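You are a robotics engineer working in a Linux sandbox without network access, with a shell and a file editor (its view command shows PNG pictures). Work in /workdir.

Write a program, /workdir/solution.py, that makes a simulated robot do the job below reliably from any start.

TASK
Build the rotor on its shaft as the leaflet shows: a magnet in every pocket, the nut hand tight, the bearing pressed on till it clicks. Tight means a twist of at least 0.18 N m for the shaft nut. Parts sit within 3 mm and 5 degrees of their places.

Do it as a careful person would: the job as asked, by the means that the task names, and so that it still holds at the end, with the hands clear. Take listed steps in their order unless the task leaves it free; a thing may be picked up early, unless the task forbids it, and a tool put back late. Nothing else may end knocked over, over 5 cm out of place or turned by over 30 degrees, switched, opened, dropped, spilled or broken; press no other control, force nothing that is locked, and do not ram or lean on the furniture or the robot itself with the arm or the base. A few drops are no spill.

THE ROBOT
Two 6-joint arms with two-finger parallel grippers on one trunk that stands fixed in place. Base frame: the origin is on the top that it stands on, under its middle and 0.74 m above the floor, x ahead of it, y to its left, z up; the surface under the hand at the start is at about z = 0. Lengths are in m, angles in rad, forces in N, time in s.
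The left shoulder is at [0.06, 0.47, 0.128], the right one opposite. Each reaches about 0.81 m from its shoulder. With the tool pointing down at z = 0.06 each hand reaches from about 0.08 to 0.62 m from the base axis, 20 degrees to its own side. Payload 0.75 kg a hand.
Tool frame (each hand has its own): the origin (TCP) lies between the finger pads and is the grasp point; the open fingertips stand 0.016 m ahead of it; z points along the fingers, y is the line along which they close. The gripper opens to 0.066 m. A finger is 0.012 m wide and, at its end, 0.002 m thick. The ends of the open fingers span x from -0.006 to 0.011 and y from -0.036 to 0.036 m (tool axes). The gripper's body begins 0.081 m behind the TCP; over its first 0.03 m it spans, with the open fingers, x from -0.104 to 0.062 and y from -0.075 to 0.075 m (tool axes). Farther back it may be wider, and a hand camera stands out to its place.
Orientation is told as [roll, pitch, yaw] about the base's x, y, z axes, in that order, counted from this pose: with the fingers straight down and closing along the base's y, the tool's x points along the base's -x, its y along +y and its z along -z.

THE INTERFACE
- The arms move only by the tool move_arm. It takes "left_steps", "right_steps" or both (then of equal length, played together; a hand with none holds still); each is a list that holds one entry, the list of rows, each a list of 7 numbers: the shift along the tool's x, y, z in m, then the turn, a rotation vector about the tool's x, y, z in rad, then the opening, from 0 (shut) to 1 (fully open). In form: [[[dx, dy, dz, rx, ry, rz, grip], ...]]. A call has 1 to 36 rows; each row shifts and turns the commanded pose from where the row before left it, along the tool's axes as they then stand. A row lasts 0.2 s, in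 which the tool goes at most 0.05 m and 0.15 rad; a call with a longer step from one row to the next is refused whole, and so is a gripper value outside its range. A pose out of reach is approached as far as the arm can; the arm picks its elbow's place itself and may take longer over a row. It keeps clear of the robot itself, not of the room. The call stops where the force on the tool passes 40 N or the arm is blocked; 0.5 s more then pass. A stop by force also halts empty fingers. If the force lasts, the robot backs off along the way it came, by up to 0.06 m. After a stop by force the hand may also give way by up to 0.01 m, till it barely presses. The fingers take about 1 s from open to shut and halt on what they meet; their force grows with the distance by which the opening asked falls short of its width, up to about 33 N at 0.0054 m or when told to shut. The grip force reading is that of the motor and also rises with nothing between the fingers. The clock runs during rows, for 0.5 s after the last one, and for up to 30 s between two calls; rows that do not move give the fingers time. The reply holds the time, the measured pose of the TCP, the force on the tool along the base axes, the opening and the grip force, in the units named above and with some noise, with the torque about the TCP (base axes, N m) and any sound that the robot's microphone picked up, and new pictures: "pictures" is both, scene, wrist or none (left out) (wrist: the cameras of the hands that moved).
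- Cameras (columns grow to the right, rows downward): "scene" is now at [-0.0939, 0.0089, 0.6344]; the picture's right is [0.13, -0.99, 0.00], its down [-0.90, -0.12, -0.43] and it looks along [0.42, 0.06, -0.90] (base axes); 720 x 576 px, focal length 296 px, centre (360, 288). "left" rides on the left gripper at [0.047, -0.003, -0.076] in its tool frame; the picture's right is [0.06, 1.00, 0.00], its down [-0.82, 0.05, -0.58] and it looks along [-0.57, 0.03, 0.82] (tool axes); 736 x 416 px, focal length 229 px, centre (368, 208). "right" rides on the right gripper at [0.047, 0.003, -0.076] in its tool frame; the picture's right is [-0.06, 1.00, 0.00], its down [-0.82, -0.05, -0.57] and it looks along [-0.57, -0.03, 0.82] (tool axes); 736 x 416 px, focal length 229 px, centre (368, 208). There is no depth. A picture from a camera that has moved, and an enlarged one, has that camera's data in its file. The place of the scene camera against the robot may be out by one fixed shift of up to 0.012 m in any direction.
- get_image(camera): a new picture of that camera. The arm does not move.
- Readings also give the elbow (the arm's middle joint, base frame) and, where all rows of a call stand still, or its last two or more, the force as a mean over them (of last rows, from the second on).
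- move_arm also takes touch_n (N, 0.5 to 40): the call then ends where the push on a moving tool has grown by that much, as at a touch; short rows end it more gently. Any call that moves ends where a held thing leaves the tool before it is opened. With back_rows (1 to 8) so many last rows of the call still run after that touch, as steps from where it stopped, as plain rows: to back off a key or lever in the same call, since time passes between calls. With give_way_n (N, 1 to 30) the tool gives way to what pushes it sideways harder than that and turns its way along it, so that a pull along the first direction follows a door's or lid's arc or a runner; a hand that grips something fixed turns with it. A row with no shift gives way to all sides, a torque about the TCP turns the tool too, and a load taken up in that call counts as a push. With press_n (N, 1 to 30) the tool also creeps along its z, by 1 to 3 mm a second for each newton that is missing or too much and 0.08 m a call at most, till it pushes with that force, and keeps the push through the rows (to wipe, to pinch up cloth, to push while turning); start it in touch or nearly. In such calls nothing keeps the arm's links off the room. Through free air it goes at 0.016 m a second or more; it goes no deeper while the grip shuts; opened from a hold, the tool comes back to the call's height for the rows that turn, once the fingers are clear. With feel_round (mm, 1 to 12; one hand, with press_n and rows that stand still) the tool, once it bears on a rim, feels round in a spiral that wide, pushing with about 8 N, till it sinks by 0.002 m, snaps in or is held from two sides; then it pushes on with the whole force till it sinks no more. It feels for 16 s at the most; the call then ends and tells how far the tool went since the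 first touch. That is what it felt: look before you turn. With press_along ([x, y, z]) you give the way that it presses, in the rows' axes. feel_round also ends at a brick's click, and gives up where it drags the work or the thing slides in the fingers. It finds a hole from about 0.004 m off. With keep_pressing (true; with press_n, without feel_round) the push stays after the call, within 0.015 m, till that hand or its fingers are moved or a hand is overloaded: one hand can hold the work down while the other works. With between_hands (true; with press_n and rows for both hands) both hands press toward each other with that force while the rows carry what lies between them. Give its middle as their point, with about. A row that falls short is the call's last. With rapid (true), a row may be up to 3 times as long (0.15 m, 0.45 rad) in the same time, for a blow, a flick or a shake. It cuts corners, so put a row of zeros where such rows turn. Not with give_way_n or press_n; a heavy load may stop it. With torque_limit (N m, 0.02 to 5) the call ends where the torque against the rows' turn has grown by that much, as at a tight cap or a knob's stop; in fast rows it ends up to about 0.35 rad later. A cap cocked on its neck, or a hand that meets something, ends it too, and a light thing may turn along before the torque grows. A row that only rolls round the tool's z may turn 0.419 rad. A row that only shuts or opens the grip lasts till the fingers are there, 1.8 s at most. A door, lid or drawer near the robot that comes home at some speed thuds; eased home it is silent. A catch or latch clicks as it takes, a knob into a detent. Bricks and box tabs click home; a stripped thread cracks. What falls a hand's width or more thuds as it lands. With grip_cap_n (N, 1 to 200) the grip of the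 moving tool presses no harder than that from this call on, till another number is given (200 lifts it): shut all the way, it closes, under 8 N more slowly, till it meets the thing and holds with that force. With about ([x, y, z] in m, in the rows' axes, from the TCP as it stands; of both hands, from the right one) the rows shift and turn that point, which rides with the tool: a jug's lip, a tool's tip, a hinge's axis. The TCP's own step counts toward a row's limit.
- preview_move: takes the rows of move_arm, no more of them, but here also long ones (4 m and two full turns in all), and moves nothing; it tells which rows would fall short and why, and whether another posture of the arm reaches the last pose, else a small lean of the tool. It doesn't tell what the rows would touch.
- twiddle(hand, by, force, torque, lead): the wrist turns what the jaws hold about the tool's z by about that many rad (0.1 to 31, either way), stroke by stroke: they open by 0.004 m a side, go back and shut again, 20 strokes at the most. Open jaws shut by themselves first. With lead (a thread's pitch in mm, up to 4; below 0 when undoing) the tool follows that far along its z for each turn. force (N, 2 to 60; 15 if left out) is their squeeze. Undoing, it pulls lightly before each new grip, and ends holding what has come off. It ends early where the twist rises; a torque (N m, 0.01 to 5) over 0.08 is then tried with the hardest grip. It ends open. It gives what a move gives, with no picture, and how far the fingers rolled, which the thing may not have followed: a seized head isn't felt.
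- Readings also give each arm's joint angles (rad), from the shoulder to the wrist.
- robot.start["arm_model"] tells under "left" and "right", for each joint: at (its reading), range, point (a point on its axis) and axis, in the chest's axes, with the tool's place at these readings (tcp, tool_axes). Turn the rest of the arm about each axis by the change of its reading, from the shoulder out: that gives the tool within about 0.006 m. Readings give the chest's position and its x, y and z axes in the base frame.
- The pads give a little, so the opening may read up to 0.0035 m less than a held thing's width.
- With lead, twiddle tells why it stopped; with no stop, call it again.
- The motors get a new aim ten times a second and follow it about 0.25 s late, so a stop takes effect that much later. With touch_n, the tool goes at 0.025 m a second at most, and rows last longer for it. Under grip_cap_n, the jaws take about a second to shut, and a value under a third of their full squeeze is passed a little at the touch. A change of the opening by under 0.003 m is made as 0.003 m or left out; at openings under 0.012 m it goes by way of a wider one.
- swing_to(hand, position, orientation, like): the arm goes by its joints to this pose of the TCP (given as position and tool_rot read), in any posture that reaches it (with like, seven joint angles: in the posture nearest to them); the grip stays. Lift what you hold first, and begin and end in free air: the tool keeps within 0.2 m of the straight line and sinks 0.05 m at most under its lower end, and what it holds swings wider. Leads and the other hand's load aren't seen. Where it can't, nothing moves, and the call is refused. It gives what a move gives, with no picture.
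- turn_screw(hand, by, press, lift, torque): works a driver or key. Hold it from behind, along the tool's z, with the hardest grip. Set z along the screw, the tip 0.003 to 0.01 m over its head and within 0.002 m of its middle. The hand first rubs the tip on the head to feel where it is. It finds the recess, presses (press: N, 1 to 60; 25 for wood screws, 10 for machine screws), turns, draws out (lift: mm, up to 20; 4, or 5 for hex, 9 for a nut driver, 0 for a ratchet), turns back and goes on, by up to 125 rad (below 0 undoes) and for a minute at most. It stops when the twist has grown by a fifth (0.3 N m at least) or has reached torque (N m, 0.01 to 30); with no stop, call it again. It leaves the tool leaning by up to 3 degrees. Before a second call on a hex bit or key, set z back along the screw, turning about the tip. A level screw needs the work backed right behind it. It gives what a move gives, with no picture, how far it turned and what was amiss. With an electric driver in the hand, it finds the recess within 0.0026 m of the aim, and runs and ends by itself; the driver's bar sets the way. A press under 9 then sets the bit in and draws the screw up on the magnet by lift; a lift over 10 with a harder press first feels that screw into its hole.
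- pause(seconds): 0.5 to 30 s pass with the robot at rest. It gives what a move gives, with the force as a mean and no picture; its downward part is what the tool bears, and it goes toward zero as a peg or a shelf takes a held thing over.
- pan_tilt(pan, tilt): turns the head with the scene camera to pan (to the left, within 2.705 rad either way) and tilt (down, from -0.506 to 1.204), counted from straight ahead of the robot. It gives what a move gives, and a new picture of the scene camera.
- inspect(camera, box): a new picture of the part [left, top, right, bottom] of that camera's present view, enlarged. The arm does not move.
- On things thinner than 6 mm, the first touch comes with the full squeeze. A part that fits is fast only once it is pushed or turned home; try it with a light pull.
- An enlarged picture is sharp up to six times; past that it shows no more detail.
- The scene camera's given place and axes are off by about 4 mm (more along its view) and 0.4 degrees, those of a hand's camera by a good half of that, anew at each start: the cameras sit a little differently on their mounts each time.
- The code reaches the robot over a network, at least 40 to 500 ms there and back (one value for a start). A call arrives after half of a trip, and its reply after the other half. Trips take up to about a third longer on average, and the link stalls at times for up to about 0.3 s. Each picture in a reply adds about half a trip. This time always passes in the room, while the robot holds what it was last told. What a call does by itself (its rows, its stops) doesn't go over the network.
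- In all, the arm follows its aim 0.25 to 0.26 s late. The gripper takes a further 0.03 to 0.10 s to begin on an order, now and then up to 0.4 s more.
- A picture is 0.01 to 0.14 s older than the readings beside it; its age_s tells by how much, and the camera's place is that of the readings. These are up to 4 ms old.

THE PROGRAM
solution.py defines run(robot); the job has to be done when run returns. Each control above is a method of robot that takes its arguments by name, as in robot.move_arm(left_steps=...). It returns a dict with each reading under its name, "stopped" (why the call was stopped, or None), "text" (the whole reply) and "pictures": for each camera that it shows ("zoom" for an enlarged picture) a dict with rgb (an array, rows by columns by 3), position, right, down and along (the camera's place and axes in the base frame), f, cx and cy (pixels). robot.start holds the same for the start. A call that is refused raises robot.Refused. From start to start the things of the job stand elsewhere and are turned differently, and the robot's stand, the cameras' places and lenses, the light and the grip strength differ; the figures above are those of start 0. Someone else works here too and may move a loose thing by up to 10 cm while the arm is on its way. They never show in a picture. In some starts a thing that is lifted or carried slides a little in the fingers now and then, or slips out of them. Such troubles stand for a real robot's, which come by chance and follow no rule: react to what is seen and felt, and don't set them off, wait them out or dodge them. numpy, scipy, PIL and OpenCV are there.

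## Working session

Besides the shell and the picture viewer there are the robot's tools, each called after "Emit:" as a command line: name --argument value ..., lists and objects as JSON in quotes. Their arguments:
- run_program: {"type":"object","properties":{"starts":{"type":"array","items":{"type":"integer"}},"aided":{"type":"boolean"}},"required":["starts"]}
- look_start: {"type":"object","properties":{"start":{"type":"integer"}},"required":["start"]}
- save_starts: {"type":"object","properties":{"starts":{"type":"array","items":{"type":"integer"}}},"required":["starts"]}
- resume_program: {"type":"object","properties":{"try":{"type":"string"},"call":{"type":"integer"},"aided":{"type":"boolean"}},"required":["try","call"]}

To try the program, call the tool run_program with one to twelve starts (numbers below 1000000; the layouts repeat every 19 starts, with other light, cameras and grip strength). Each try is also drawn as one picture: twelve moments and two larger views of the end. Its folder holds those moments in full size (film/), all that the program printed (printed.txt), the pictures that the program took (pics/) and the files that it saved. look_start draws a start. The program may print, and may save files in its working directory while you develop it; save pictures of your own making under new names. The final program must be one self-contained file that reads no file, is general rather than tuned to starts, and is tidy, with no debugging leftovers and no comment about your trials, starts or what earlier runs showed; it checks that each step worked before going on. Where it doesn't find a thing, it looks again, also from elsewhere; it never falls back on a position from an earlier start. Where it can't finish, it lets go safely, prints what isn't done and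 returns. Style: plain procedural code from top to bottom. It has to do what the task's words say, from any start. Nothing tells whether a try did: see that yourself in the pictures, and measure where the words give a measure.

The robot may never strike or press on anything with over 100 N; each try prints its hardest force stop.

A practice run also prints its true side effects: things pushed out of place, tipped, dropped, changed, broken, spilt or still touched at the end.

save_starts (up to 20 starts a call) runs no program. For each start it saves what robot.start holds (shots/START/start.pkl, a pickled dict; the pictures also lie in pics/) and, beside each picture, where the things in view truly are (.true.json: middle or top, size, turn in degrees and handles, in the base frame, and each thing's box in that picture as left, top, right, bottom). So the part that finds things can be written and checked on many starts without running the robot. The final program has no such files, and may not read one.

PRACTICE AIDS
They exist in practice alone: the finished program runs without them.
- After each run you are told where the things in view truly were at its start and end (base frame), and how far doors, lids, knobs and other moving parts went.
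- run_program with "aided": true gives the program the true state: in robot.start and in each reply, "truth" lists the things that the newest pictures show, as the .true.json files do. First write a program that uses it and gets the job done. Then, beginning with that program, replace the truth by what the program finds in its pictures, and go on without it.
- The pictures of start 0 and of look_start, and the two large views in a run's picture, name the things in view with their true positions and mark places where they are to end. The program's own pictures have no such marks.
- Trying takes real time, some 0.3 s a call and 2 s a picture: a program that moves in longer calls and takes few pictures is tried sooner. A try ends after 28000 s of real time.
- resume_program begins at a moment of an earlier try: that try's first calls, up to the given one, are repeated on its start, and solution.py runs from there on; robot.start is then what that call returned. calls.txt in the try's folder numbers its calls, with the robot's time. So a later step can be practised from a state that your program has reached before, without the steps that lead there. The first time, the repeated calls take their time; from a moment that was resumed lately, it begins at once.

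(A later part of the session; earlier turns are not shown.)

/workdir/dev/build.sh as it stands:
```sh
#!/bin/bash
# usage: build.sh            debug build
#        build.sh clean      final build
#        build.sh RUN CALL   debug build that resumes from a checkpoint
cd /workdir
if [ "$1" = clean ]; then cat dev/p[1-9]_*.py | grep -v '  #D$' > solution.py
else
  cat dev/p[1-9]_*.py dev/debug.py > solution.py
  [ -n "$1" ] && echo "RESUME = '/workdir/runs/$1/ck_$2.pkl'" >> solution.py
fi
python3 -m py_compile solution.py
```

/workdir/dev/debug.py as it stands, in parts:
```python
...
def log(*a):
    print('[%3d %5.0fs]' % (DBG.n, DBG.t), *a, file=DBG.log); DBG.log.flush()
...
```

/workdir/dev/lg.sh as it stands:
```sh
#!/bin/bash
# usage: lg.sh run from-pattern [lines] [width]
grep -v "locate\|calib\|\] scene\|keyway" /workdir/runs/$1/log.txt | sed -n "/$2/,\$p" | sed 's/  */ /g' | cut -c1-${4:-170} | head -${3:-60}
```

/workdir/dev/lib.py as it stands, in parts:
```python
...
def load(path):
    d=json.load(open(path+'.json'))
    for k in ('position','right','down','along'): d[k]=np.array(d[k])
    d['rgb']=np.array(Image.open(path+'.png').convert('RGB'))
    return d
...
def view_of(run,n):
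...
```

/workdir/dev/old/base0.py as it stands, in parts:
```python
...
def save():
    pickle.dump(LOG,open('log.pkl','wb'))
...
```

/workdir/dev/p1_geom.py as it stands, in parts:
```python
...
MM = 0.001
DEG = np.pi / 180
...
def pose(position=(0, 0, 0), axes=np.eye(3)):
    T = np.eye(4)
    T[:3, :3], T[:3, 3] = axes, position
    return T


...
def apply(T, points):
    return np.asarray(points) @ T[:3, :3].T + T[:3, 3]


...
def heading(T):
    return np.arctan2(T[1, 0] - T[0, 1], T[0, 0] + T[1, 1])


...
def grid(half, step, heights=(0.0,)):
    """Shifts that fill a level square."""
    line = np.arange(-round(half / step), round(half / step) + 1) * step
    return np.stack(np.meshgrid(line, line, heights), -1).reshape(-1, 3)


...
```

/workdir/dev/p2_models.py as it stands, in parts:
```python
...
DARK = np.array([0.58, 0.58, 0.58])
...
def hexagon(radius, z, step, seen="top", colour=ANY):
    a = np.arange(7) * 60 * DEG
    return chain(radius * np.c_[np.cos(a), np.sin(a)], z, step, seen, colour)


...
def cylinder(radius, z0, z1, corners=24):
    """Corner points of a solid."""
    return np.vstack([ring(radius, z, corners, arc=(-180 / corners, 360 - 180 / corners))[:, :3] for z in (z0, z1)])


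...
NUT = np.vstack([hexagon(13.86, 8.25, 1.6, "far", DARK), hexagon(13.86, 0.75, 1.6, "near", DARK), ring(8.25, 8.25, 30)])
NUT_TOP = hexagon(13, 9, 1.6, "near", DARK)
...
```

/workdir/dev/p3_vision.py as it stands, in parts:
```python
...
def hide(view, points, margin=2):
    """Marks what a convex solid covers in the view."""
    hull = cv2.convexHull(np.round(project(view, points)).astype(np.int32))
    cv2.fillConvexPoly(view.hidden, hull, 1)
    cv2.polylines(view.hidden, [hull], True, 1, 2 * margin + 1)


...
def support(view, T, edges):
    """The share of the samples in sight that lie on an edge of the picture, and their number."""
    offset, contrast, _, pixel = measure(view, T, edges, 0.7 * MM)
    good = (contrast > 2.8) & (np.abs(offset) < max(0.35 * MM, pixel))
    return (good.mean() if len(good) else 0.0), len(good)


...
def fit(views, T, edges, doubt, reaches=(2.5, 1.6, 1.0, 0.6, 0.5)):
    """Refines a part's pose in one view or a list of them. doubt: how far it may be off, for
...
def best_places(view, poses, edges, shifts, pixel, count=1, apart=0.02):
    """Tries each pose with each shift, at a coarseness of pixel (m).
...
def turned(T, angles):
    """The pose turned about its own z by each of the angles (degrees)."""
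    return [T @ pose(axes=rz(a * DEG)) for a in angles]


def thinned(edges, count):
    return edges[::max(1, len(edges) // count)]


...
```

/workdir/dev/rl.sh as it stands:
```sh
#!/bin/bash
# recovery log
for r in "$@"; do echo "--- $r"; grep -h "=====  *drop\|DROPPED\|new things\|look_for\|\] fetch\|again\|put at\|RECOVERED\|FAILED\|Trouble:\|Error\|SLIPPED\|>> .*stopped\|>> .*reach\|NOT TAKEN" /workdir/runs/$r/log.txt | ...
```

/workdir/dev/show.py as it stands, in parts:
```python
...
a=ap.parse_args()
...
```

```bash
cd /workdir; W=150 dev/rl.sh 027_start9 027_start14 | head -130
```

```text
--- 027_start9
[ 30 56s] ===== drop magnet checkpoint 30
[ 57 95s] DROPPED [ 191.58 -291.04 95.25]
[ 67 100s] new things [[188, -360, 0], [105, 494, 0]] near [ 191.58 -291.04 95.25]
[ 77 132s] look_for magnet 0.56 [ 189.9 -345.1 6.6 1.5 89.4] [ 190. -361. 7.] TRUE [ 187 -361 9] -89.0 tilt 90
[ 77 132s] fetch right 0.004 [ 193.6 -361. 17. 0. 180. ] 44.2 False [ 0. 0. 0. 1.5 89.4]
[ 82 149s] again 0.80 [-0.3 -0. 0.2 1.9 0.8 0.2] TRUE [ 187 -361 9] -89.0 tilt 90
[ 84 151s] again 0.97 [ 0.1 -0.4 -0.4 0.8 1.1 -0.1] TRUE [ 187 -361 9] -89.0 tilt 90
[ 91 163s] put at [ 35.8 -122.1 19. -25. 179.6] [ 39.8 -106. 8.5 -28.5 89.4]
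[113 213s] look_for magnet 0.77 [ 24.7 -133.1 6.9 151.8 91.6] [ 32. -119. 6.] TRUE [ 28 -119 9] 147.0 tilt 90
[113 213s] fetch right 0.043 [ 27.8 -127.2 12.1 -118.1 140. ] 17.0 True [ 0. 0. 0. 152. 0.]
[119 235s] again 0.88 [ 0.8 -0.2 -0.8 -0.5 0.2 -0.5] TRUE [ 28 -119 9] 147.0 tilt 90
[122 239s] again 0.87 [-0.1 -1.1 0.4 -1.1 0.1 -0.5] TRUE [ 28 -119 9] 147.0 tilt 90
[129 249s] >> move_arm ['stopped in row 1 (right hand): the force on the tool passed its limit at 40 N (the readings are from after the stop); ']
[130 251s] put at [ 28.6 -126.4 24.8 61.9 131.9] [ 32. -120. 0. -28. 0.]
[144 288s] RECOVERED [ 31.3 -117.6 0.1 -27.5 0. ] TRUE [ 26 -117 16] -118.0 tilt 180 192.70000000000002 87
[144 288s] ===== drop disc checkpoint 144
[166 324s] DROPPED [133.99 180.95 146.64]
[176 329s] new things [[159, 179, 0], [103, 491, 0], [22, -118, 0]] near [133.99 180.95 146.64]
[185 346s] look_for disc 0.61 [182. 180.6 22.7 152.6 60.1] [180. 182. 24.] TRUE [176 182 25] -134.0 tilt 119
[185 346s] fetch left 0.050 [171.2 185.6 29.8 154.6 140. ] 66.0 True [ 0. 0. 0. 151.6 1.7]
[192 367s] again 0.91 [-0.9 0.1 -0.4 -0.4 -0.8 -0.5] TRUE [176 182 25] -134.0 tilt 119
[196 372s] again 0.95 [-0.2 0. 0.4 -0.4 -0.7 -0.5] TRUE [176 182 25] -134.0 tilt 119
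[206 388s] put at [ 200.4 72.9 11.2 -115.3 160.1] [ 199.9 72. 0.8 -118.4 1.7]
[220 417s] RECOVERED [ 200.9 71.2 0.7 -118.5 0. ] TRUE [195 67 3] -63.0 tilt 180 93.39999999999998 54
[220 417s] ===== drop magnet checkpoint 220
[244 451s] DROPPED [ 133.71 -238.3 162.25]
[254 456s] new things [[150, -258, 0], [22, -118, 0], [183, 43, 0], [113, 168, 0], [103, 491, 0]] near [ 133.71 -238.3 162.25]
[263 482s] look_for magnet 0.84 [ 133.1 -243.1 12.6 177.5 0.7] [ 133. -243. 29.] TRUE [ 129 -243 30] -92.0
[263 482s] fetch right 0.055 [ 133.2 -239.5 38.9 0. 180. ] 17.3 True [ 0. 0. 0. 177.5 0.7]
[268 497s] again 0.78 [ 0.1 -0.3 -1.4 -0.4 0.6 1. ] TRUE [ 129 -243 30] -92.0
[270 499s] again 0.88 [ 0.3 0.7 -1.9 -0.8 0.1 0.1] TRUE [ 129 -243 30] -92.0
[278 512s] put at [ 56.2 -164. 22.6 -71.2 179.7] [ 56.1 -168.1 0.1 177.5 0.7]
[292 539s] RECOVERED [ 55.7 -167.1 0.1 177.5 0. ] TRUE [ 51 -168 16] -93.0 87.70000000000005 48
[292 539s] ===== drop stack checkpoint 292
[320 579s] DROPPED [157.42 47.5 175.49]
[329 584s] new things [[111, 28, 0], [239, 80, 0], [165, 159, 0], [22, -118, 0], [46, -169, 0], [104, 492, 0]] near [157.42 47.5 175.49]
[338 605s] look_for stack 0.90 [ 89.5 35. 26.2 -111.2 89.5] [84. 20. 26.] TRUE [80 21 27] 159.0 tilt 90
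[338 605s] fetch left 0.005 [ 87. 18.8 36.6 0. 180. ] 44.4 False [ 0. 0. 0. -111.2 89.5]
[343 618s] again 0.57 [ 0.4 0. 1.4 -0.3 0.1 -0.9] TRUE [80 21 27] 159.0 tilt 90
[346 621s] again 0.88 [-0.2 0.5 -0.9 0.3 -0.1 -0.1] TRUE [80 21 27] 159.0 tilt 90
[354 635s] put at [ 36.1 123.3 35.9 -0.5 179.8] [ 22. 132.5 27. -51.2 89.5]
[375 678s] look_for stack 0.85 [ 45.8 107.6 26.4 129. 90.5] [ 36. 120. 26.] TRUE [ 32 121 27] -141.0 tilt 90
[375 678s] fetch left 0.052 [ 29.8 127.2 31.9 129. 140. ] 66.0 True [ 0. 0. 0. 126. 180.]
[382 696s] again 0.95 [-0.9 0.1 0.3 0.2 0.2 -0. ] TRUE [ 32 121 27] -141.0 tilt 90
[384 697s] again 0.97 [-0.2 0.4 0. 0.4 0.3 -0. ] TRUE [ 32 121 27] -141.0 tilt 90
[395 715s] put at [ 29.3 123.3 20.3 -51.1 129.9] [ 32. 120. 32. -66.8 180. ]
[411 754s] RECOVERED [ 31.4 117.6 0.3 -51.5 0. ] TRUE [ 29 117 16] 91.0 174.9000000000001 91
[411 754s] ===== drop nut checkpoint 411
[435 794s] DROPPED [ 210.38 -164.21 174.5 ]
[444 798s] new things [[199, -152, 0], [46, -169, 0], [22, -118, 0], [145, 44, 0], [239, 80, 0], [32, 88, 0], [165, 159, 0], [103, 490, 0]] near [ 210
[453 820s] look_for nut 0.89 [ 199.9 -153.4 1.8 -25.9 11.4] [ 201. -153. 6.] TRUE [ 197 -153 7] 154.0 tilt 12
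[453 820s] fetch right 0.047 [ 201. -156.6 16.5 0. 180. ] 37.4 True [ 0. 0. 0. -25.9 11.4]
[458 834s] again 0.96 [-0.1 0.4 1.9 -0.6 -0.8 0.2] TRUE [ 197 -153 7] 154.0 tilt 12
[460 836s] again 0.96 [-0.1 -0.4 0.2 -0.7 -0.6 0.2] TRUE [ 197 -153 7] 154.0 tilt 12
[467 848s] put at [ 269.8 -144.3 19.8 61.2 179.6] [ 271.7 -143.2 2.7 -115.9 11.4]
[481 881s] RECOVERED [ 271.6 -143.6 2.6 -116.3 0. ] TRUE [ 268 -144 5] 65.0 87.29999999999995 46
[481 881s] ===== drop bearing checkpoint 481
[503 918s] DROPPED [230.07 29.62 101.6 ]
[513 924s] new things [[239, 70, 0], [145, 45, 0], [165, 158, 0], [253, -151, 0], [32, 88, 0], [22, -118, 0], [46, -169, 0], [103, 490, 0]] near [230.
[522 944s] look_for bearing 0.85 [ 232. 33.7 -1.4 -100. 1. ] [232. 34. 4.] TRUE [228 34 5] 177.0
[522 944s] RECOVERED [ 231.9 33.7 -1.4 -100. 0. ] TRUE [228 34 5] 177.0 25.600000000000023 19
--- 027_start14
[ 30 53s] ===== drop magnet checkpoint 30
[ 53 85s] DROPPED [ 170.94 -263.82 173.88]
[ 62 88s] new things [[180, -272, 0], [255, -458, 0], [259, -487, 0], [323, -475, 0], [585, 326, 0], [86, 492, 0]] near [ 170.94 -263.82 173.88]
[ 71 115s] look_for magnet 0.79 [ 170.6 -267.3 14.4 179.6 0.7] [ 171. -267. 30.] TRUE [ 182 -269 30] -90.0
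[ 71 115s] fetch right 0.055 [ 170.6 -270.7 40.7 0. 180. ] 17.2 True [ 0. 0. 0. 179.6 0.7]
[ 76 133s] again 0.77 [ 0.1 -0.3 0.2 -0.1 -0.1 -0.4] TRUE [ 182 -269 30] -90.0
[ 79 136s] again 0.80 [ 0.1 -0.7 -1. -0.2 -0.2 -0.3] TRUE [ 182 -269 30] -90.0
[ 87 150s] put at [ 80.9 -97.7 24.7 -130.7 179.4] [ 80. -96.2 0.1 -150.4 0.7]
[100 174s] RECOVERED [ 82.7 -95.4 0.1 -150.7 0. ] TRUE [ 91 -97 16] -60.0 89.30000000000001 47
[100 174s] ===== drop disc checkpoint 100
[124 209s] DROPPED [181.06 22.54 176.38]
[133 214s] new things [[170, 37, 0], [74, -95, 0], [153, -293, 0], [86, 494, 0], [585, 326, 0], [257, -484, 0], [323, -479, 0]] near [181.06 22.54 176
[142 231s] look_for disc 0.58 [176.6 32.6 4.9 148.5 8.2] [177. 33. 8.] TRUE [187 31 9] -127.0 tilt 13
[142 231s] fetch left 0.037 [ 179.2 38.9 18.6 -111.6 133. ] 65.9 True [ 0. 0. 0. 148.5 8.2]
[148 246s] again 0.59 [-5.4 -2.6 -1.9 -2.3 -3.3 2.3] TRUE [187 31 9] -127.0 tilt 13
[150 248s] again 0.56 [ 0.7 2.5 2.8 -0.1 -1.4 0.7] TRUE [187 31 9] -127.0 tilt 13
[158 261s] put at [ 78.3 98.1 15.6 -51.5 132.9] [ 80.2 95.6 3.9 -151.5 8.2]
[170 293s] RECOVERED [ 81.3 96. 3.9 -151.2 0. ] TRUE [96 96 3] -65.0 84.19999999999999 46
[170 293s] ===== drop magnet checkpoint 170
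[194 328s] DROPPED [ 166.36 -226.61 163.69]
[204 332s] new things [[155, -248, 0], [153, -294, 0], [53, -203, 0], [73, -94, 0], [256, -458, 0], [258, -488, 0], [324, -473, 0], [139, 76, 0], [585
[213 357s] look_for magnet 0.16 [ 162.4 -238.5 21.2 -1.2 6.3] [ 164. -239. 37.] TRUE [ 172 -190 20] -90.0
[223 391s] look_for magnet 0.24 [ 141.1 -308.2 31.3 97. 80.1] [ 157. -307. 34.] TRUE [ 228 -290 20] -90.0
[233 420s] look_for magnet 0.60 [ 60.2 -192.1 1.9 62.5 85.9] [ 54. -207. 3.] TRUE [ 64 -209 3] 155.0 tilt 90
[233 420s] fetch right 0.034 [ 48.6 -218.2 12.6 -114.2 140. ] 29.4 True [ 0. 0. 0. 62.2 0.3]
[236 434s] >> move_arm ["right hand out of reach, approached as far as the arm can: row 10 (row 10: the arm would meet the robot's body; short by 0.00
[237 435s] >> move_arm ["right hand out of reach, approached as far as the arm can: row 1 (row 1: the arm would meet the robot's body; short by 0.01 m
[238 436s] >> move_arm ["right hand out of reach, approached as far as the arm can: row 1 (row 1: the arm would meet the robot's body; short by 0.035 
[239 437s] >> move_arm ["right hand out of reach, approached as far as the arm can: row 1 (row 1: the arm would meet the robot's body; short by 0.036 
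[240 438s] >> move_arm ["right hand out of reach, approached as far as the arm can: row 1 (row 1: the arm would meet the robot's body; short by 0.035 
[241 438s] again 0.89 [ 1.8 -2. -1.6 -2.8 -1.2 -0.7] TRUE [ 64 -209 3] 155.0 tilt 90
[242 439s] >> move_arm ["right hand out of reach, approached as far as the arm can: row 1 (row 1: the arm would meet the robot's body; short by 0.007 
[243 440s] >> move_arm ["right hand out of reach, approached as far as the arm can: row 1 (row 1: the arm would meet the robot's body; short by 0.033 
[244 440s] >> move_arm ["right hand out of reach, approached as far as the arm can: row 1 (row 1: the arm would meet the robot's body; short by 0.032 
[245 441s] >> move_arm ["right hand out of reach, approached as far as the arm can: row 1 (row 1: the arm would meet the robot's body; short by 0.032 
[246 441s] again 0.89 [ 0.1 0. -1.4 -2.5 -1.3 -0.6] TRUE [ 64 -209 3] 155.0 tilt 90
[247 442s] >> move_arm ["right hand out of reach, approached as far as the arm can: row 1 (row 1: the arm would meet the robot's body; short by 0.007 
[248 443s] >> move_arm ["right hand out of reach, approached as far as the arm can: row 1 (row 1: the arm would meet the robot's body; short by 0.041 
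[249 444s] >> move_arm ["right hand out of reach, approached as far as the arm can: row 1 (row 1: the arm would meet the robot's body; short by 0.039 
[250 445s] >> move_arm ["right hand out of reach, approached as far as the arm can: row 1 (row 1: the arm would meet the robot's body; short by 0.04 m
[251 446s] >> move_arm ["right hand out of reach, approached as far as the arm can: row 1 (row 1: the arm would meet the robot's body; short by 0.04 m
[252 447s] >> move_arm ["right hand out of reach, approached as far as the arm can: row 1 (row 1: the arm would meet the robot's body; short by 0.005 
[253 447s] >> move_arm ["right hand out of reach, approached as far as the arm can: row 1 (row 1: the arm would meet the robot's body; short by 0.005 
[254 448s] >> move_arm ["right hand out of reach, approached as far as the arm can: row 1 (row 1: the arm would meet the robot's body; short by 0.005 
[255 449s] >> move_arm ["right hand out of reach, approached as far as the arm can: row 1 (row 1: the arm would meet the robot's body; short by 0.005 
[256 450s] >> move_arm ["right hand out of reach, approached as far as the arm can: row 1 (row 1: the arm would meet the robot's body; short by 0.005 
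[257 452s] SLIPPED in fetch [ 36. -252.4 85.3 -115.2 140.4]
[270 467s] new things [[53, -203, 0], [154, -247, 0], [153, -294, 0], [74, -95, 0], [138, 76, 0], [325, -478, 0], [86, 492, 0], [585, 326, 0]] near [ 
[279 489s] look_for magnet 0.57 [ 60.2 -192.4 1.9 62.9 85.8] [ 54. -207. 3.] TRUE [ 64 -209 3] 155.0 tilt 90
[279 489s] fetch right 0.034 [ 48.6 -218.5 12.7 -114.1 140. ] 29.4 True [ 0. 0. 0. 62.6 0.2]
[282 503s] >> move_arm ["right hand out of reach, approached as far as the arm can: row 10 (row 10: the arm would meet the robot's body; short by 0.00
[283 504s] >> move_arm ["right hand out of reach, approached as far as the arm can: row 1 (row 1: the arm would meet the robot's body; short by 0.008 
[284 505s] >> move_arm ["right hand out of reach, approached as far as the arm can: row 1 (row 1: the arm would meet the robot's body; short by 0.035 
[285 506s] >> move_arm ["right hand out of reach, approached as far as the arm can: row 1 (row 1: the arm would meet the robot's body; short by 0.036 
[286 507s] >> move_arm ["right hand out of reach, approached as far as the arm can: row 1 (row 1: the arm would meet the robot's body; short by 0.035 
[287 507s] again 0.90 [ 1.7 -1.9 -1.7 -2.8 -1.1 -0.8] TRUE [ 64 -209 3] 155.0 tilt 90
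[288 508s] >> move_arm ["right hand out of reach, approached as far as the arm can: row 1 (row 1: the arm would meet the robot's body; short by 0.007 
[289 508s] >> move_arm ["right hand out of reach, approached as far as the arm can: row 1 (row 1: the arm would meet the robot's body; short by 0.032 
[290 509s] >> move_arm ["right hand out of reach, approached as far as the arm can: row 1 (row 1: the arm would meet the robot's body; short by 0.032 
[291 510s] >> move_arm ["right hand out of reach, approached as far as the arm can: row 1 (row 1: the arm would meet the robot's body; short by 0.032 
[292 510s] again 0.91 [ 0.1 -0.3 -0.6 -3.1 -0.9 -0.7] TRUE [ 64 -209 3] 155.0 tilt 90
[293 511s] >> move_arm ["right hand out of reach, approached as far as the arm can: row 1 (row 1: the arm would meet the robot's body; short by 0.006 
[294 512s] >> move_arm ["right hand out of reach, approached as far as the arm can: row 1 (row 1: the arm would meet the robot's body; short by 0.039 
[295 513s] >> move_arm ["right hand out of reach, approached as far as the arm can: row 1 (row 1: the arm would meet the robot's body; short by 0.038 
[296 514s] >> move_arm ["right hand out of reach, approached as far as the arm can: row 1 (row 1: the arm would meet the robot's body; short by 0.039 
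[297 515s] >> move_arm ["right hand out of reach, approached as far as the arm can: row 1 (row 1: the arm would meet the robot's body; short by 0.039 
[298 516s] >> move_arm ["right hand out of reach, approached as far as the arm can: row 1 (row 1: the arm would meet the robot's body; short by 0.005 
```

```bash
cd /workdir; dev/lg.sh 027_start9 "^\[122" 14 200; echo; dev/lg.sh 027_start3 "^\[ 81" 22 200; python3 - <<'E'
import pickle,glob,numpy as np
for f in sorted(glob.glob('/workdir/shots/*/start.pkl'))[:20]:
    s=pickle.load(open(f,'rb')); m=s['arm_model']['right']
    print(f.split('/')[-2], np.round(m['point'][0],3), np.round(s['chest position'],3), end=' | ')
E
```

```text
[122 239s] again 0.87 [-0.1 -1.1 0.4 -1.1 0.1 -0.5] TRUE [ 28 -119 9] 147.0 tilt 90
[125 244s] touch z 18.5 [-0.1 0.5 -0.6 -0. 0.3 -0.3] F [0.36, -1.69, 0.54] gap 17.6
[126 245s] touch z 15.7 [ 0.4 0.7 -1.1 -0. 0.1 0.2] F [0.04, -1.07, 1.01] gap 17.6
[127 246s] touch z 14.1 [ 0.2 1. -0.4 0. -0.1 0.2] F [0.16, -3.94, 3.45] gap 17.4
[128 248s] touch z 13.9 [-1.6 0.1 1.7 0.4 0. 0.1] F [-0.94, -16.17, 17.17] gap 18.5
[129 249s] >> move_arm ['stopped in row 1 (right hand): the force on the tool passed its limit at 40 N (the readings are from after the stop); the commanded pose is now the measured one']
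[129 249s] shut z 14.0 [ 0.4 0.6 1.8 0.3 -0.3 0.1] F [-0.54, -18.54, 19.65] gap 5.3
[130 251s] put at [ 28.6 -126.4 24.8 61.9 131.9] [ 32. -120. 0. -28. 0.]
[136 273s] touch z 34.3 [ 0.4 -0.6 0.5 0. 0. -0.2] F [0.13, 0.02, 0.99] gap 4.0
[137 275s] touch z 30.9 [ 0.8 -0.9 0.1 -0.4 -0.2 -0. ] F [0.64, -0.73, 0.68] gap 4.0
[138 276s] touch z 29.3 [-0. -0.1 1.5 0. 0. -0. ] F [-0.3, 0.28, 0.71] gap 4.0
[139 278s] touch z 25.9 [-0.3 0.1 1.1 -0. 0.1 -0.1] F [-0.25, 0.13, 1.04] gap 4.0
[140 280s] touch z 23.3 [-0.5 0.2 1.5 0.1 0. 0.2] F [-0.01, -0.15, 2.53] gap 4.0
[141 282s] touch z 23.3 [-0.7 2.3 4.5 0.7 -0.3 0.5] F [0.52, -4.35, 11.52] gap 4.0

[ 81 138s] put at [ 105.6 -98.4 23.5 -162.4 179.8] [ 90.8 -105. 8.5 -55.9 89. ]
[ 87 157s] touch z 32.6 [ 0.4 -0.7 0.1 -0.1 -0. -0.1] F [0.09, 0.91, -0.57] gap 30.4
[ 88 158s] touch z 30.9 [ 0.4 -0.3 1.4 0.1 -0.1 -0.1] F [0.13, 0.35, 0.92] gap 30.4
[ 89 160s] touch z 26.2 [ 0.3 -1.3 -0.4 0.1 -0.1 -0.1] F [-0.15, 0.81, 1.07] gap 30.4
[ 90 161s] touch z 24.2 [ 0.4 0.5 0.7 0.2 -0. -0. ] F [-0.4, -1.96, 0.39] gap 30.4
[ 91 163s] touch z 20.8 [ 0.2 -0.8 0.3 0. 0. -0.1] F [-0.19, 0.16, 2.85] gap 30.4
[ 92 164s] touch z 20.9 [ 0.2 0.7 3.4 0.5 -0.1 -0.1] F [0.02, -2.26, 6.0] gap 30.4
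[100 180s] guesses magnet [104.24 -95.17 0. ] 0.025 ['0.80 [112. -78.5 -3.6 -66.2 52.7]', '0.77 [ 95.6 -88.3 -6.1 127.8 28.5]']
[105 194s] guesses magnet [104.24 -95.17 0. ] 0.025 ['0.96 [111.6 -79.8 2.2 -81.7 86.9]', '0.75 [115.2 -83.6 7.2 -93.1 78.5]']
[105 194s] look_for magnet 0.43 [113.6 -82.4 8.9 -81.6 83.8] [101. -92. 11.] TRUE [ 99 -96 9] -136.0 tilt 90
[105 194s] fetch right 0.022 [103. -94.7 20.9 0. 180. ] 45.7 False [ 0. 0. 0. -81.6 83.8]
[111 214s] again 0.13 [ 0.3 0.4 -1.9 -0.7 -0.7 -1. ] TRUE [ 99 -96 9] -136.0 tilt 90
[113 216s] again 0.14 [ 0.3 -0.3 -1.8 -0.6 -0.7 -1. ] TRUE [ 99 -96 9] -136.0 tilt 90
[115 219s] touch z 30.4 [ 0.6 -0.4 0.4 0.2 -0.1 -0.2] F [0.06, 0.69, 1.16] gap 46.0
[116 221s] touch z 27.5 [ 0.9 -0.5 0.5 0.1 -0.1 -0.1] F [0.01, -0.41, 0.57] gap 46.0
[117 222s] touch z 24.9 [ 0.2 0.7 1. 0.2 -0.1 -0.1] F [-0.1, 0.34, 1.23] gap 46.0
[118 224s] touch z 20.3 [-0.1 -0.8 -0.6 0.3 -0. -0.1] F [0.28, 0.25, 1.25] gap 46.0
[119 225s] touch z 17.9 [ 0. -0.4 -0. -0.1 -0.1 -0.1] F [-0.1, -1.51, 0.59] gap 46.0
[120 227s] shut z 18.0 [ 0. -0.2 -2.9 -0.1 -0.1 -0.1] F [-0.07, -1.2, -0.07] gap 30.4
[121 229s] put at [ 82.2 -122.9 17.7 -23.4 179.9] [ 92.7 -110.5 8.6 -81.6 83.8]
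[126 240s] touch z 26.2 [ 0.6 0.2 -0.6 0.2 -0.3 -0.1] F [-0.04, 0.38, 1.06] gap 30.4
[127 242s] touch z 23.2 [ 0.5 1.1 -0.6 0.2 -0.3 0. ] F [-0.19, 0.08, 0.78] gap 30.4
0 [ 0.06  -0.47  -0.048] [-0.    -0.     0.128] | 1 [ 0.06  -0.47  -0.048] [0.    0.    0.128] | 10 [ 0.06  -0.47  -0.048] [ 0.    -0.     0.128] | 11 [ 0.06  -0.47  -0.048] [0.    0.    0.128] | 12 [ 0.06  -0.47  -0.048] [-0.     0.     0.128] | 13 [ 0.06  -0.47  -0.048] [-0.    -0.     0.128] | 14 [ 0.06  -0.47  -0.048] [-0.     0.     0.128] | 15 [ 0.06  -0.47  -0.048] [0.    0.    0.128] | 16 [ 0.06  -0.47  -0.048] [-0.     0.     0.128] | 17 [ 0.06  -0.47  -0.048] [0.    0.    0.128] | 18 [ 0.06  -0.47  -0.048] [-0.    -0.     0.128] | 2 [ 0.06  -0.47  -0.048] [ 0.    -0.     0.128] | 3 [ 0.06  -0.47  -0.048] [0.    0.    0.128] | 4 [ 0.06  -0.47  -0.048] [-0.     0.     0.128] | 5 [ 0.06  -0.47  -0.048] [0.    0.    0.128] | 6 [ 0.06  -0.47  -0.048] [-0.    -0.     0.128] | 7 [ 0.06  -0.47  -0.048] [-0.     0.     0.128] | 8 [ 0.06  -0.47  -0.048] [ 0.    -0.     0.128] | 9 [ 0.06  -0.47  -0.048] [ 0.    -0.     0.128] | 
```

```bash
cd /workdir; grep -h "pocket\|on shaft" runs/023_start6/log.txt runs/024_start13/log.txt | sed 's/  */ /g' | cut -c1-130 | awk 'NR<=14 || /bearing|disc|stack|pocket/' | head -40; cat dev/sub.py; cat runs/024_start13/printed.txt | head
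```

```text
[ 70 128s] on shaft disc 0.94 1.00 [253.1 55.2 42.1 179.5 0.1] TRUE [250 50 47] -90.0
[113 213s] on shaft stack 0.87 0.98 [252.3 55.4 49.2 179.3 0.8] TRUE [250 50 66] -90.0
[145 263s] pocket 167 150 ['0.66', '0.57', '0.62', '0.18', '0.10', '0.32']
[180 318s] pocket 181 164 ['0.55', '0.60', '0.64', '0.19', '0.09', '0.40']
[211 367s] pocket 209 183 ['0.40', '0.75', '0.50', '0.23', '0.08', '0.22']
[275 470s] pocket 212 167 ['0.49', '0.63', '0.63', '0.20', '0.09', '0.20']
[336 571s] pocket 183 155 ['0.74', '0.59', '0.62', '0.17', '0.08', '0.28']
[372 625s] pocket 174 161 ['0.75', '0.81', '0.42', '0.29', '0.15', '0.42']
[413 694s] on shaft disc 0.82 1.00 [253.1 55.9 80. 179.6 0.4] TRUE [250 50 85] -89.0
[451 751s] on shaft nut 0.66 0.69 [252.9 55.6 96.5 179.7 0. ] TRUE [250 50 102] -180.0
[456 766s] on shaft nut 0.65 0.68 [ 252.3 55.9 97.1 -120.4 0.1] TRUE [250 50 102] -180.0
[472 795s] on shaft nut 0.54 0.61 [ 252. 56.1 94.9 -152.8 0.2] TRUE [250 50 100] -92.0
[487 831s] on shaft nut 0.66 0.71 [ 251.7 55.7 94.4 -149.4 0.4] TRUE [250 50 99] -29.0
[501 866s] on shaft nut 0.61 0.68 [ 251.8 55.9 92.9 -153.6 0.1] TRUE [250 50 98] 27.0
[605 1115s] on shaft bearing 0.97 1.00 [253.1 55.1 100. 179.6 0.4] TRUE [250 50 105] -159.0
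[622 1140s] on shaft bearing 0.98 1.00 [253.4 55.2 98.8 179.5 0.4] TRUE [250 50 104] -159.0
[ 77 148s] on shaft disc 0.84 0.95 [ 95.8 -41.4 42.8 -179.9 0.1] TRUE [100 -50 47] -89.0
[125 221s] on shaft stack 0.82 0.96 [ 95.6 -40.6 49.5 -179.9 0.3] TRUE [100 -50 66] -90.0
[160 271s] pocket 177 159 ['0.73', '0.77', '0.45', '0.29', '0.10', '0.40']
[205 336s] pocket 189 157 ['0.45', '0.64', '0.59', '0.21', '0.10', '0.39']
[240 385s] pocket 172 162 ['0.39', '0.83', '0.50', '0.28', '0.22', '0.32']
[273 431s] pocket 169 161 ['0.73', '0.74', '0.54', '0.29', '0.10', '0.26']
[310 482s] pocket 186 178 ['0.69', '0.64', '0.65', '0.25', '0.13', '0.35']
[343 528s] pocket 180 167 ['0.65', '0.70', '0.46', '0.23', '0.08', '0.20']
[382 585s] on shaft disc 0.92 1.00 [ 95.9 -41.4 81. -179.9 0.3] TRUE [100 -50 85] -90.0
[583 974s] on shaft bearing 0.97 0.99 [ 95.5 -40.7 100.3 -179.9 0.2] TRUE [100 -50 105] 151.0
[600 996s] on shaft bearing 0.98 1.00 [ 95.7 -40.8 99.1 -179.9 0.2] TRUE [100 -50 104] 151.0
def sub(f,a,b):
    s=open('/workdir/dev/'+f).read(); assert s.count(a)==1,(f,a,s.count(a)); open('/workdir/dev/'+f,'w').write(s.replace(a,b))
def cut(f,start,end,new):
    s=open('/workdir/dev/'+f).read(); assert s.count(start)==1,(f,start,s.count(start)); i=s.index(start); j=s.index(end,i+1) if end else len(s)
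    open('/workdir/dev/'+f,'w').write(s[:i]+new+s[j:])
```

```bash
cd /workdir; cat dev/show.py; grep -h "on shaft nut" runs/02[345]*/log.txt | sed 's/  */ /g' | cut -c1-100 | tail -22
```

```text
# usage: show.py run n1 n2 ... (call numbers) [-c cols] [-s scale] [-r raw]
exec(open('/workdir/dev/lib.py').read())
import argparse
ap=argparse.ArgumentParser();ap.add_argument('run');ap.add_argument('ns',nargs='*',type=int);ap.add_argument('-c',type=int,default=3);ap.add_argument('-s',type=float,default=0.7);ap.add_argument('-r',action='store_true');ap.add_argument('-o',default='/workdir/tmp/m.png');ap.add_argument('-k',type=int,default=3)
a=ap.parse_args()
run=a.run if a.run.startswith('runs') else 'runs/'+a.run
M=pickle.load(open(run+'/meta.pkl','rb'))
files=sorted(f for f in glob.glob(run+'/pics/*.png') if not f.split('/')[-1].startswith('000'))
P=M.get('pics',{})
ims=[]
for n in a.ns:
    m=M[n]
    f=run+'/scene_%03d.jpg'%n
    if not glob.glob(f): f=files[P[n]]
    rgb=np.array(Image.open(f).convert('RGB'))
    v=make_view(dict(rgb=rgb,**m['pic']),m['camera'])
    im=draw(v,[] if a.r else [(T,e.astype(float)) for r,T,e in m['items'][:a.k]])
    cv2.putText(im,'%d '%n+' '.join('%.2f'%r[0] for r,T,e in m['items'][:a.k]),(5,22),0,0.7,(255,255,0),2)
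    ims.append(cv2.resize(im,(int(736*a.s),int(416*a.s)) if im.shape[1]<1000 else (int(720*a.s*2),int(576*a.s*2)),interpolation=cv2.INTER_AREA))
while len(ims)%a.c: ims.append(ims[-1]*0)
Image.fromarray(np.vstack([np.hstack(ims[k:k+a.c]) for k in range(0,len(ims),a.c)])).save(a.o)
[472 795s] on shaft nut 0.54 0.61 [ 252. 56.1 94.9 -152.8 0.2] TRUE [250 50 100] -92.0
[487 831s] on shaft nut 0.66 0.71 [ 251.7 55.7 94.4 -149.4 0.4] TRUE [250 50 99] -29.0
[501 866s] on shaft nut 0.61 0.68 [ 251.8 55.9 92.9 -153.6 0.1] TRUE [250 50 98] 27.0
[511 895s] on shaft nut 0.64 0.74 [ 251.9 55.8 92. -149.8 0. ] TRUE [250 50 97] 91.0
[525 929s] on shaft nut 0.74 0.80 [ 251.8 55.7 90.8 -153.2 0.4] TRUE [250 50 95] 147.0
[536 958s] on shaft nut 0.71 0.64 [ 251.9 55.7 89.5 -151.2 0.3] TRUE [250 50 94] -151.0
[550 1005s] on shaft nut 0.72 0.82 [ 251.8 55.7 88.3 -152.7 0.3] TRUE [250 50 93] -92.0
[568 1046s] on shaft nut 0.55 0.62 [ 252.2 55. 88.7 -152. 0.3] TRUE [250 50 92] 148.0
[423 639s] on shaft nut 0.57 0.75 [ 94.5 -41.1 98.3 -179.8 0.3] TRUE [100 -50 102] 179.0
[424 639s] on shaft nut 0.63 0.81 [ 94.2 -41.7 98.4 179.5 0.4] TRUE [100 -50 102] 179.0
[438 665s] on shaft nut 0.69 0.72 [ 95.9 -41. 96.1 -142.4 0.2] TRUE [100 -50 101] -22.0
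[447 685s] on shaft nut 0.51 0.68 [ 95.6 -40.4 96. -138.9 0.4] TRUE [100 -50 100] 160.0
[454 703s] on shaft nut 0.70 0.75 [ 95.6 -40.8 94.4 -136.3 0.2] TRUE [100 -50 99] -16.0
[462 722s] on shaft nut 0.73 0.78 [ 95.7 -40.7 93.8 -140.5 0.2] TRUE [100 -50 99] 159.0
[468 739s] on shaft nut 0.51 0.70 [ 95.6 -40.1 94.2 -136.4 0.3] TRUE [100 -50 98] -17.0
[477 759s] on shaft nut 0.73 0.72 [ 95.7 -40.9 92.3 -141.5 0.3] TRUE [100 -50 97] 158.0
[489 783s] on shaft nut 0.72 0.76 [ 95.6 -40.9 91.5 -137.4 0.3] TRUE [100 -50 96] -17.0
[496 800s] on shaft nut 0.73 0.76 [ 95.7 -41. 90.8 -141.4 0.2] TRUE [100 -50 96] 158.0
[503 819s] on shaft nut 0.71 0.68 [ 95.7 -41.1 90.1 -137.8 0.2] TRUE [100 -50 95] -18.0
[510 836s] on shaft nut 0.67 0.63 [ 95.8 -41.2 89.4 -133.8 0.2] TRUE [100 -50 94] 166.0
[520 865s] on shaft nut 0.68 0.79 [ 95.8 -40.8 88.5 -139.6 0.4] TRUE [100 -50 93] -20.0
[529 894s] on shaft nut 0.69 0.70 [ 95.7 -41.1 87.8 -141.3 0.1] TRUE [100 -50 93] 159.0
```

```bash
cd /workdir; python3 dev/show.py 023_start6 451 472 536 568 -c 2 -s 0.9 -k 1; python3 dev/show.py 023_start6 451 472 -c 2 -s 0.9 -r -o tmp/m2.png; python3 -c "
from PIL import Image; a=Image.open('/workdir/tmp/m.png'); b=Image.open('/workdir/tmp/m2.png'); c=Image.new('RGB',(a.width,a.height+b.height)); c.paste(b,(0,0)); c.paste(a,(0,b.height)); c.save('/workdir/tmp/m.png')"
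```

```text
(no output)
```

View /workdir/tmp/m.png

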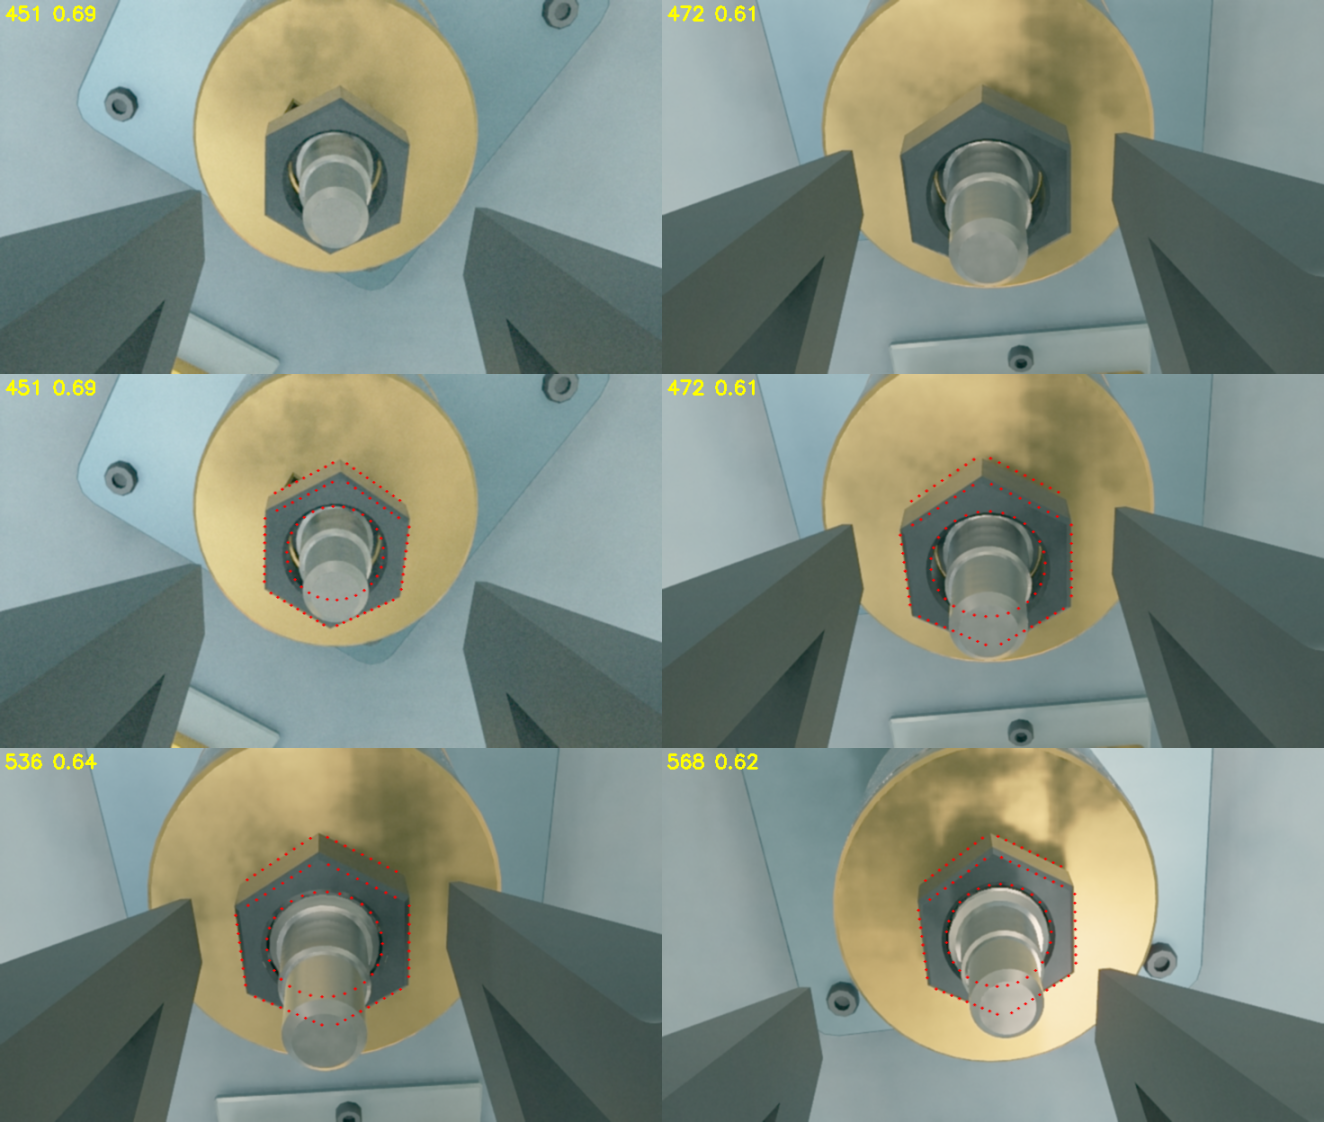

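```bash
cd /workdir; dev/build.sh; cat dev/lib.py; cat > tmp/t18.py <<'E'
exec(open('/workdir/dev/lib.py').read())
import re
sets={'all':np.vstack([NUT,NUT_TOP]),'top':np.vstack([hexagon(13.86, 8.25, 1.6, "far", DARK),NUT_TOP]),'hex':np.vstack([NUT[:-30],NUT_TOP])}
for run in ('023_start6','024_start13'):
    L=open('runs/%s/log.txt'%run).read()
    st=[float(x) for x in re.search(r'stand \[([^\]]*)\]',L.split('calib')[-1]).group(1).split()] if 'stand [' in L.split('calib')[-1] else None
    for m in re.finditer(r'\[ *(\d+) +\d+s\] on shaft (nut|disc) \S+ \S+ \[([^\]]*)\]',L):
        n=int(m.group(1)); v=[float(x) for x in m.group(3).split()]
        if m.group(2)=='disc' and v[2]<60: continue
        out=[]
        for k,edges in sets.items():
            view=view_of(run,n)
            stand=pose((v[0]*MM,v[1]*MM,0)); z=(v[2] if m.group(2)=='nut' else 97)*MM
            hide(view, apply(stand, cylinder(6.3, 106, 122)), 3)
            T = best_places(view, turned(stand,np.arange(0,60,4)), thinned(edges, 110), grid(0.001, 0.001, z-0.002 + np.arange(-2, 8) * MM), 0.0006)[0]
            T=fit(view, T, edges, (0.5, 0.5, 2, 0.5, 0.5, 5), (1.2, 0.8, 0.5, 0.4))
            out.append('%s %.2f z%.1f h%.0f'%(k,support(view,T,edges)[0],T[2,3]/MM,heading(T)/DEG))
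        print(n,m.group(2),' | '.join(out))
E
python3 tmp/t18.py
```

```text
import sys, pickle, glob, json, time
from PIL import Image
for _f in ('p1_geom','p2_models','p3_vision','dbg'):
    exec(open('/workdir/dev/%s.py'%_f).read())
np.set_printoptions(precision=2, suppress=True, linewidth=200)
def load(path):
    d=json.load(open(path+'.json'))
    for k in ('position','right','down','along'): d[k]=np.array(d[k])
    d['rgb']=np.array(Image.open(path+'.png').convert('RGB'))
    return d
def tool_pose(r,h):
    return pose(r[h+'_position'],Rotation.from_euler('xyz',r[h+'_tool_rot']).as_matrix()@FINGERS_DOWN)
def sweep(run):
    L=pickle.load(open(run+'/log.pkl','rb'))
    files=sorted(f[:-4] for f in glob.glob(run+'/pics/*.png') if not f.split('/')[-1].startswith('000'))
    out=[];k=0;last=None
    for t,r,p in L:
        if 'left_position' in r: last=r
        for c in p:
            out.append((t,c,files[k],last,r));k+=1
    return out

_M={}
def view_of(run,n):
    run='/workdir/runs/'+run
    if run not in _M: _M[run]=pickle.load(open(run+'/meta.pkl','rb')),sorted(f for f in glob.glob(run+'/pics/*.png') if not f.split('/')[-1].startswith('000'))
    M,files=_M[run]; m=M[n]
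    f=run+'/scene_%03d.jpg'%n
    if not glob.glob(f): f=files[M['pics'][n]]
    v=make_view(dict(rgb=np.array(Image.open(f).convert('RGB')),**m['pic']),m['camera'])
    if m['arm']:
        keep=v.camera; v.camera=m['arm']['mount']
        for s in finger_solids(m['arm']['gap']): hide(v,s)
        v.camera=keep
    return v,m
U=np.repeat([MM,DEG],3)
def xyh(T): return np.r_[T[:3, 3] / MM, heading(T) / DEG, lean(T) / DEG].round(1)Traceback (most recent call last):
  File "/workdir/tmp/t18.py", line 14, in <module>
    hide(view, apply(stand, cylinder(6.3, 106, 122)), 3)
    ~~~~^^^^^^^^^^^^^^^^^^^^^^^^^^^^^^^^^^^^^^^^^^^^^^^^
  File "<string>", line 32, in hide
  File "<string>", line 22, in project
AttributeError: 'tuple' object has no attribute 'camera'
```

```bash
cd /workdir; sed -i 's/view=view_of(run,n)/view=view_of(run,n)[0]/' tmp/t18.py; python3 tmp/t18.py
```

```text
413 disc all 0.39 z92.8 h7 | top 0.29 z103.2 h41 | hex 0.23 z103.9 h-3
451 nut all 0.62 z99.4 h59 | top 0.87 z96.4 h-0 | hex 0.65 z96.5 h60
456 nut all 0.63 z99.0 h57 | top 0.85 z97.0 h60 | hex 0.62 z97.0 h60
472 nut all 0.70 z94.5 h27 | top 0.87 z94.7 h27 | hex 0.68 z94.7 h27
487 nut all 0.71 z94.5 h31 | top 0.67 z94.4 h31 | hex 0.63 z94.4 h30
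501 nut all 0.67 z93.5 h25 | top 0.74 z93.0 h26 | hex 0.68 z93.0 h26
511 nut all 0.71 z92.2 h30 | top 0.67 z92.2 h30 | hex 0.60 z92.2 h30
525 nut all 0.80 z90.8 h27 | top 0.67 z90.8 h27 | hex 0.61 z90.8 h27
536 nut all 0.64 z89.6 h29 | top 0.67 z89.6 h29 | hex 0.72 z89.6 h29
550 nut all 0.82 z88.2 h27 | top 0.67 z88.4 h27 | hex 0.82 z88.4 h27
568 nut all 0.53 z88.1 h27 | top 0.85 z87.8 h27 | hex 0.67 z88.4 h28
382 disc all 0.27 z92.9 h31 | top 0.16 z96.7 h10 | hex 0.19 z92.7 h31
423 nut all 0.79 z100.0 h-2 | top 0.85 z96.5 h-0 | hex 0.78 z99.9 h-1
424 nut all 0.74 z100.0 h-0 | top 0.67 z100.1 h-0 | hex 0.62 z100.1 h-0
438 nut all 0.72 z96.1 h38 | top 0.82 z96.0 h38 | hex 0.74 z96.0 h38
447 nut all 0.72 z95.2 h40 | top 0.87 z95.3 h40 | hex 0.81 z95.3 h40
454 nut all 0.69 z94.4 h44 | top 0.85 z94.3 h44 | hex 0.72 z94.3 h44
462 nut all 0.76 z93.8 h39 | top 0.82 z93.7 h39 | hex 0.70 z93.8 h39
468 nut all 0.74 z95.0 h43 | top 0.87 z93.0 h43 | hex 0.77 z93.0 h43
477 nut all 0.79 z92.5 h38 | top 0.87 z92.2 h38 | hex 0.81 z92.2 h38
489 nut all 0.75 z91.6 h43 | top 0.74 z91.5 h43 | hex 0.71 z91.5 h43
496 nut all 0.77 z90.8 h39 | top 0.78 z90.7 h39 | hex 0.69 z90.8 h39
503 nut all 0.70 z90.2 h42 | top 0.90 z90.0 h42 | hex 0.68 z90.2 h42
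510 nut all 0.63 z89.4 h46 | top 0.67 z89.3 h46 | hex 0.65 z89.3 h46
520 nut all 0.78 z88.6 h40 | top 0.70 z88.5 h40 | hex 0.74 z88.6 h40
529 nut all 0.73 z87.7 h39 | top 0.75 z87.9 h39 | hex 0.76 z87.8 h39
```

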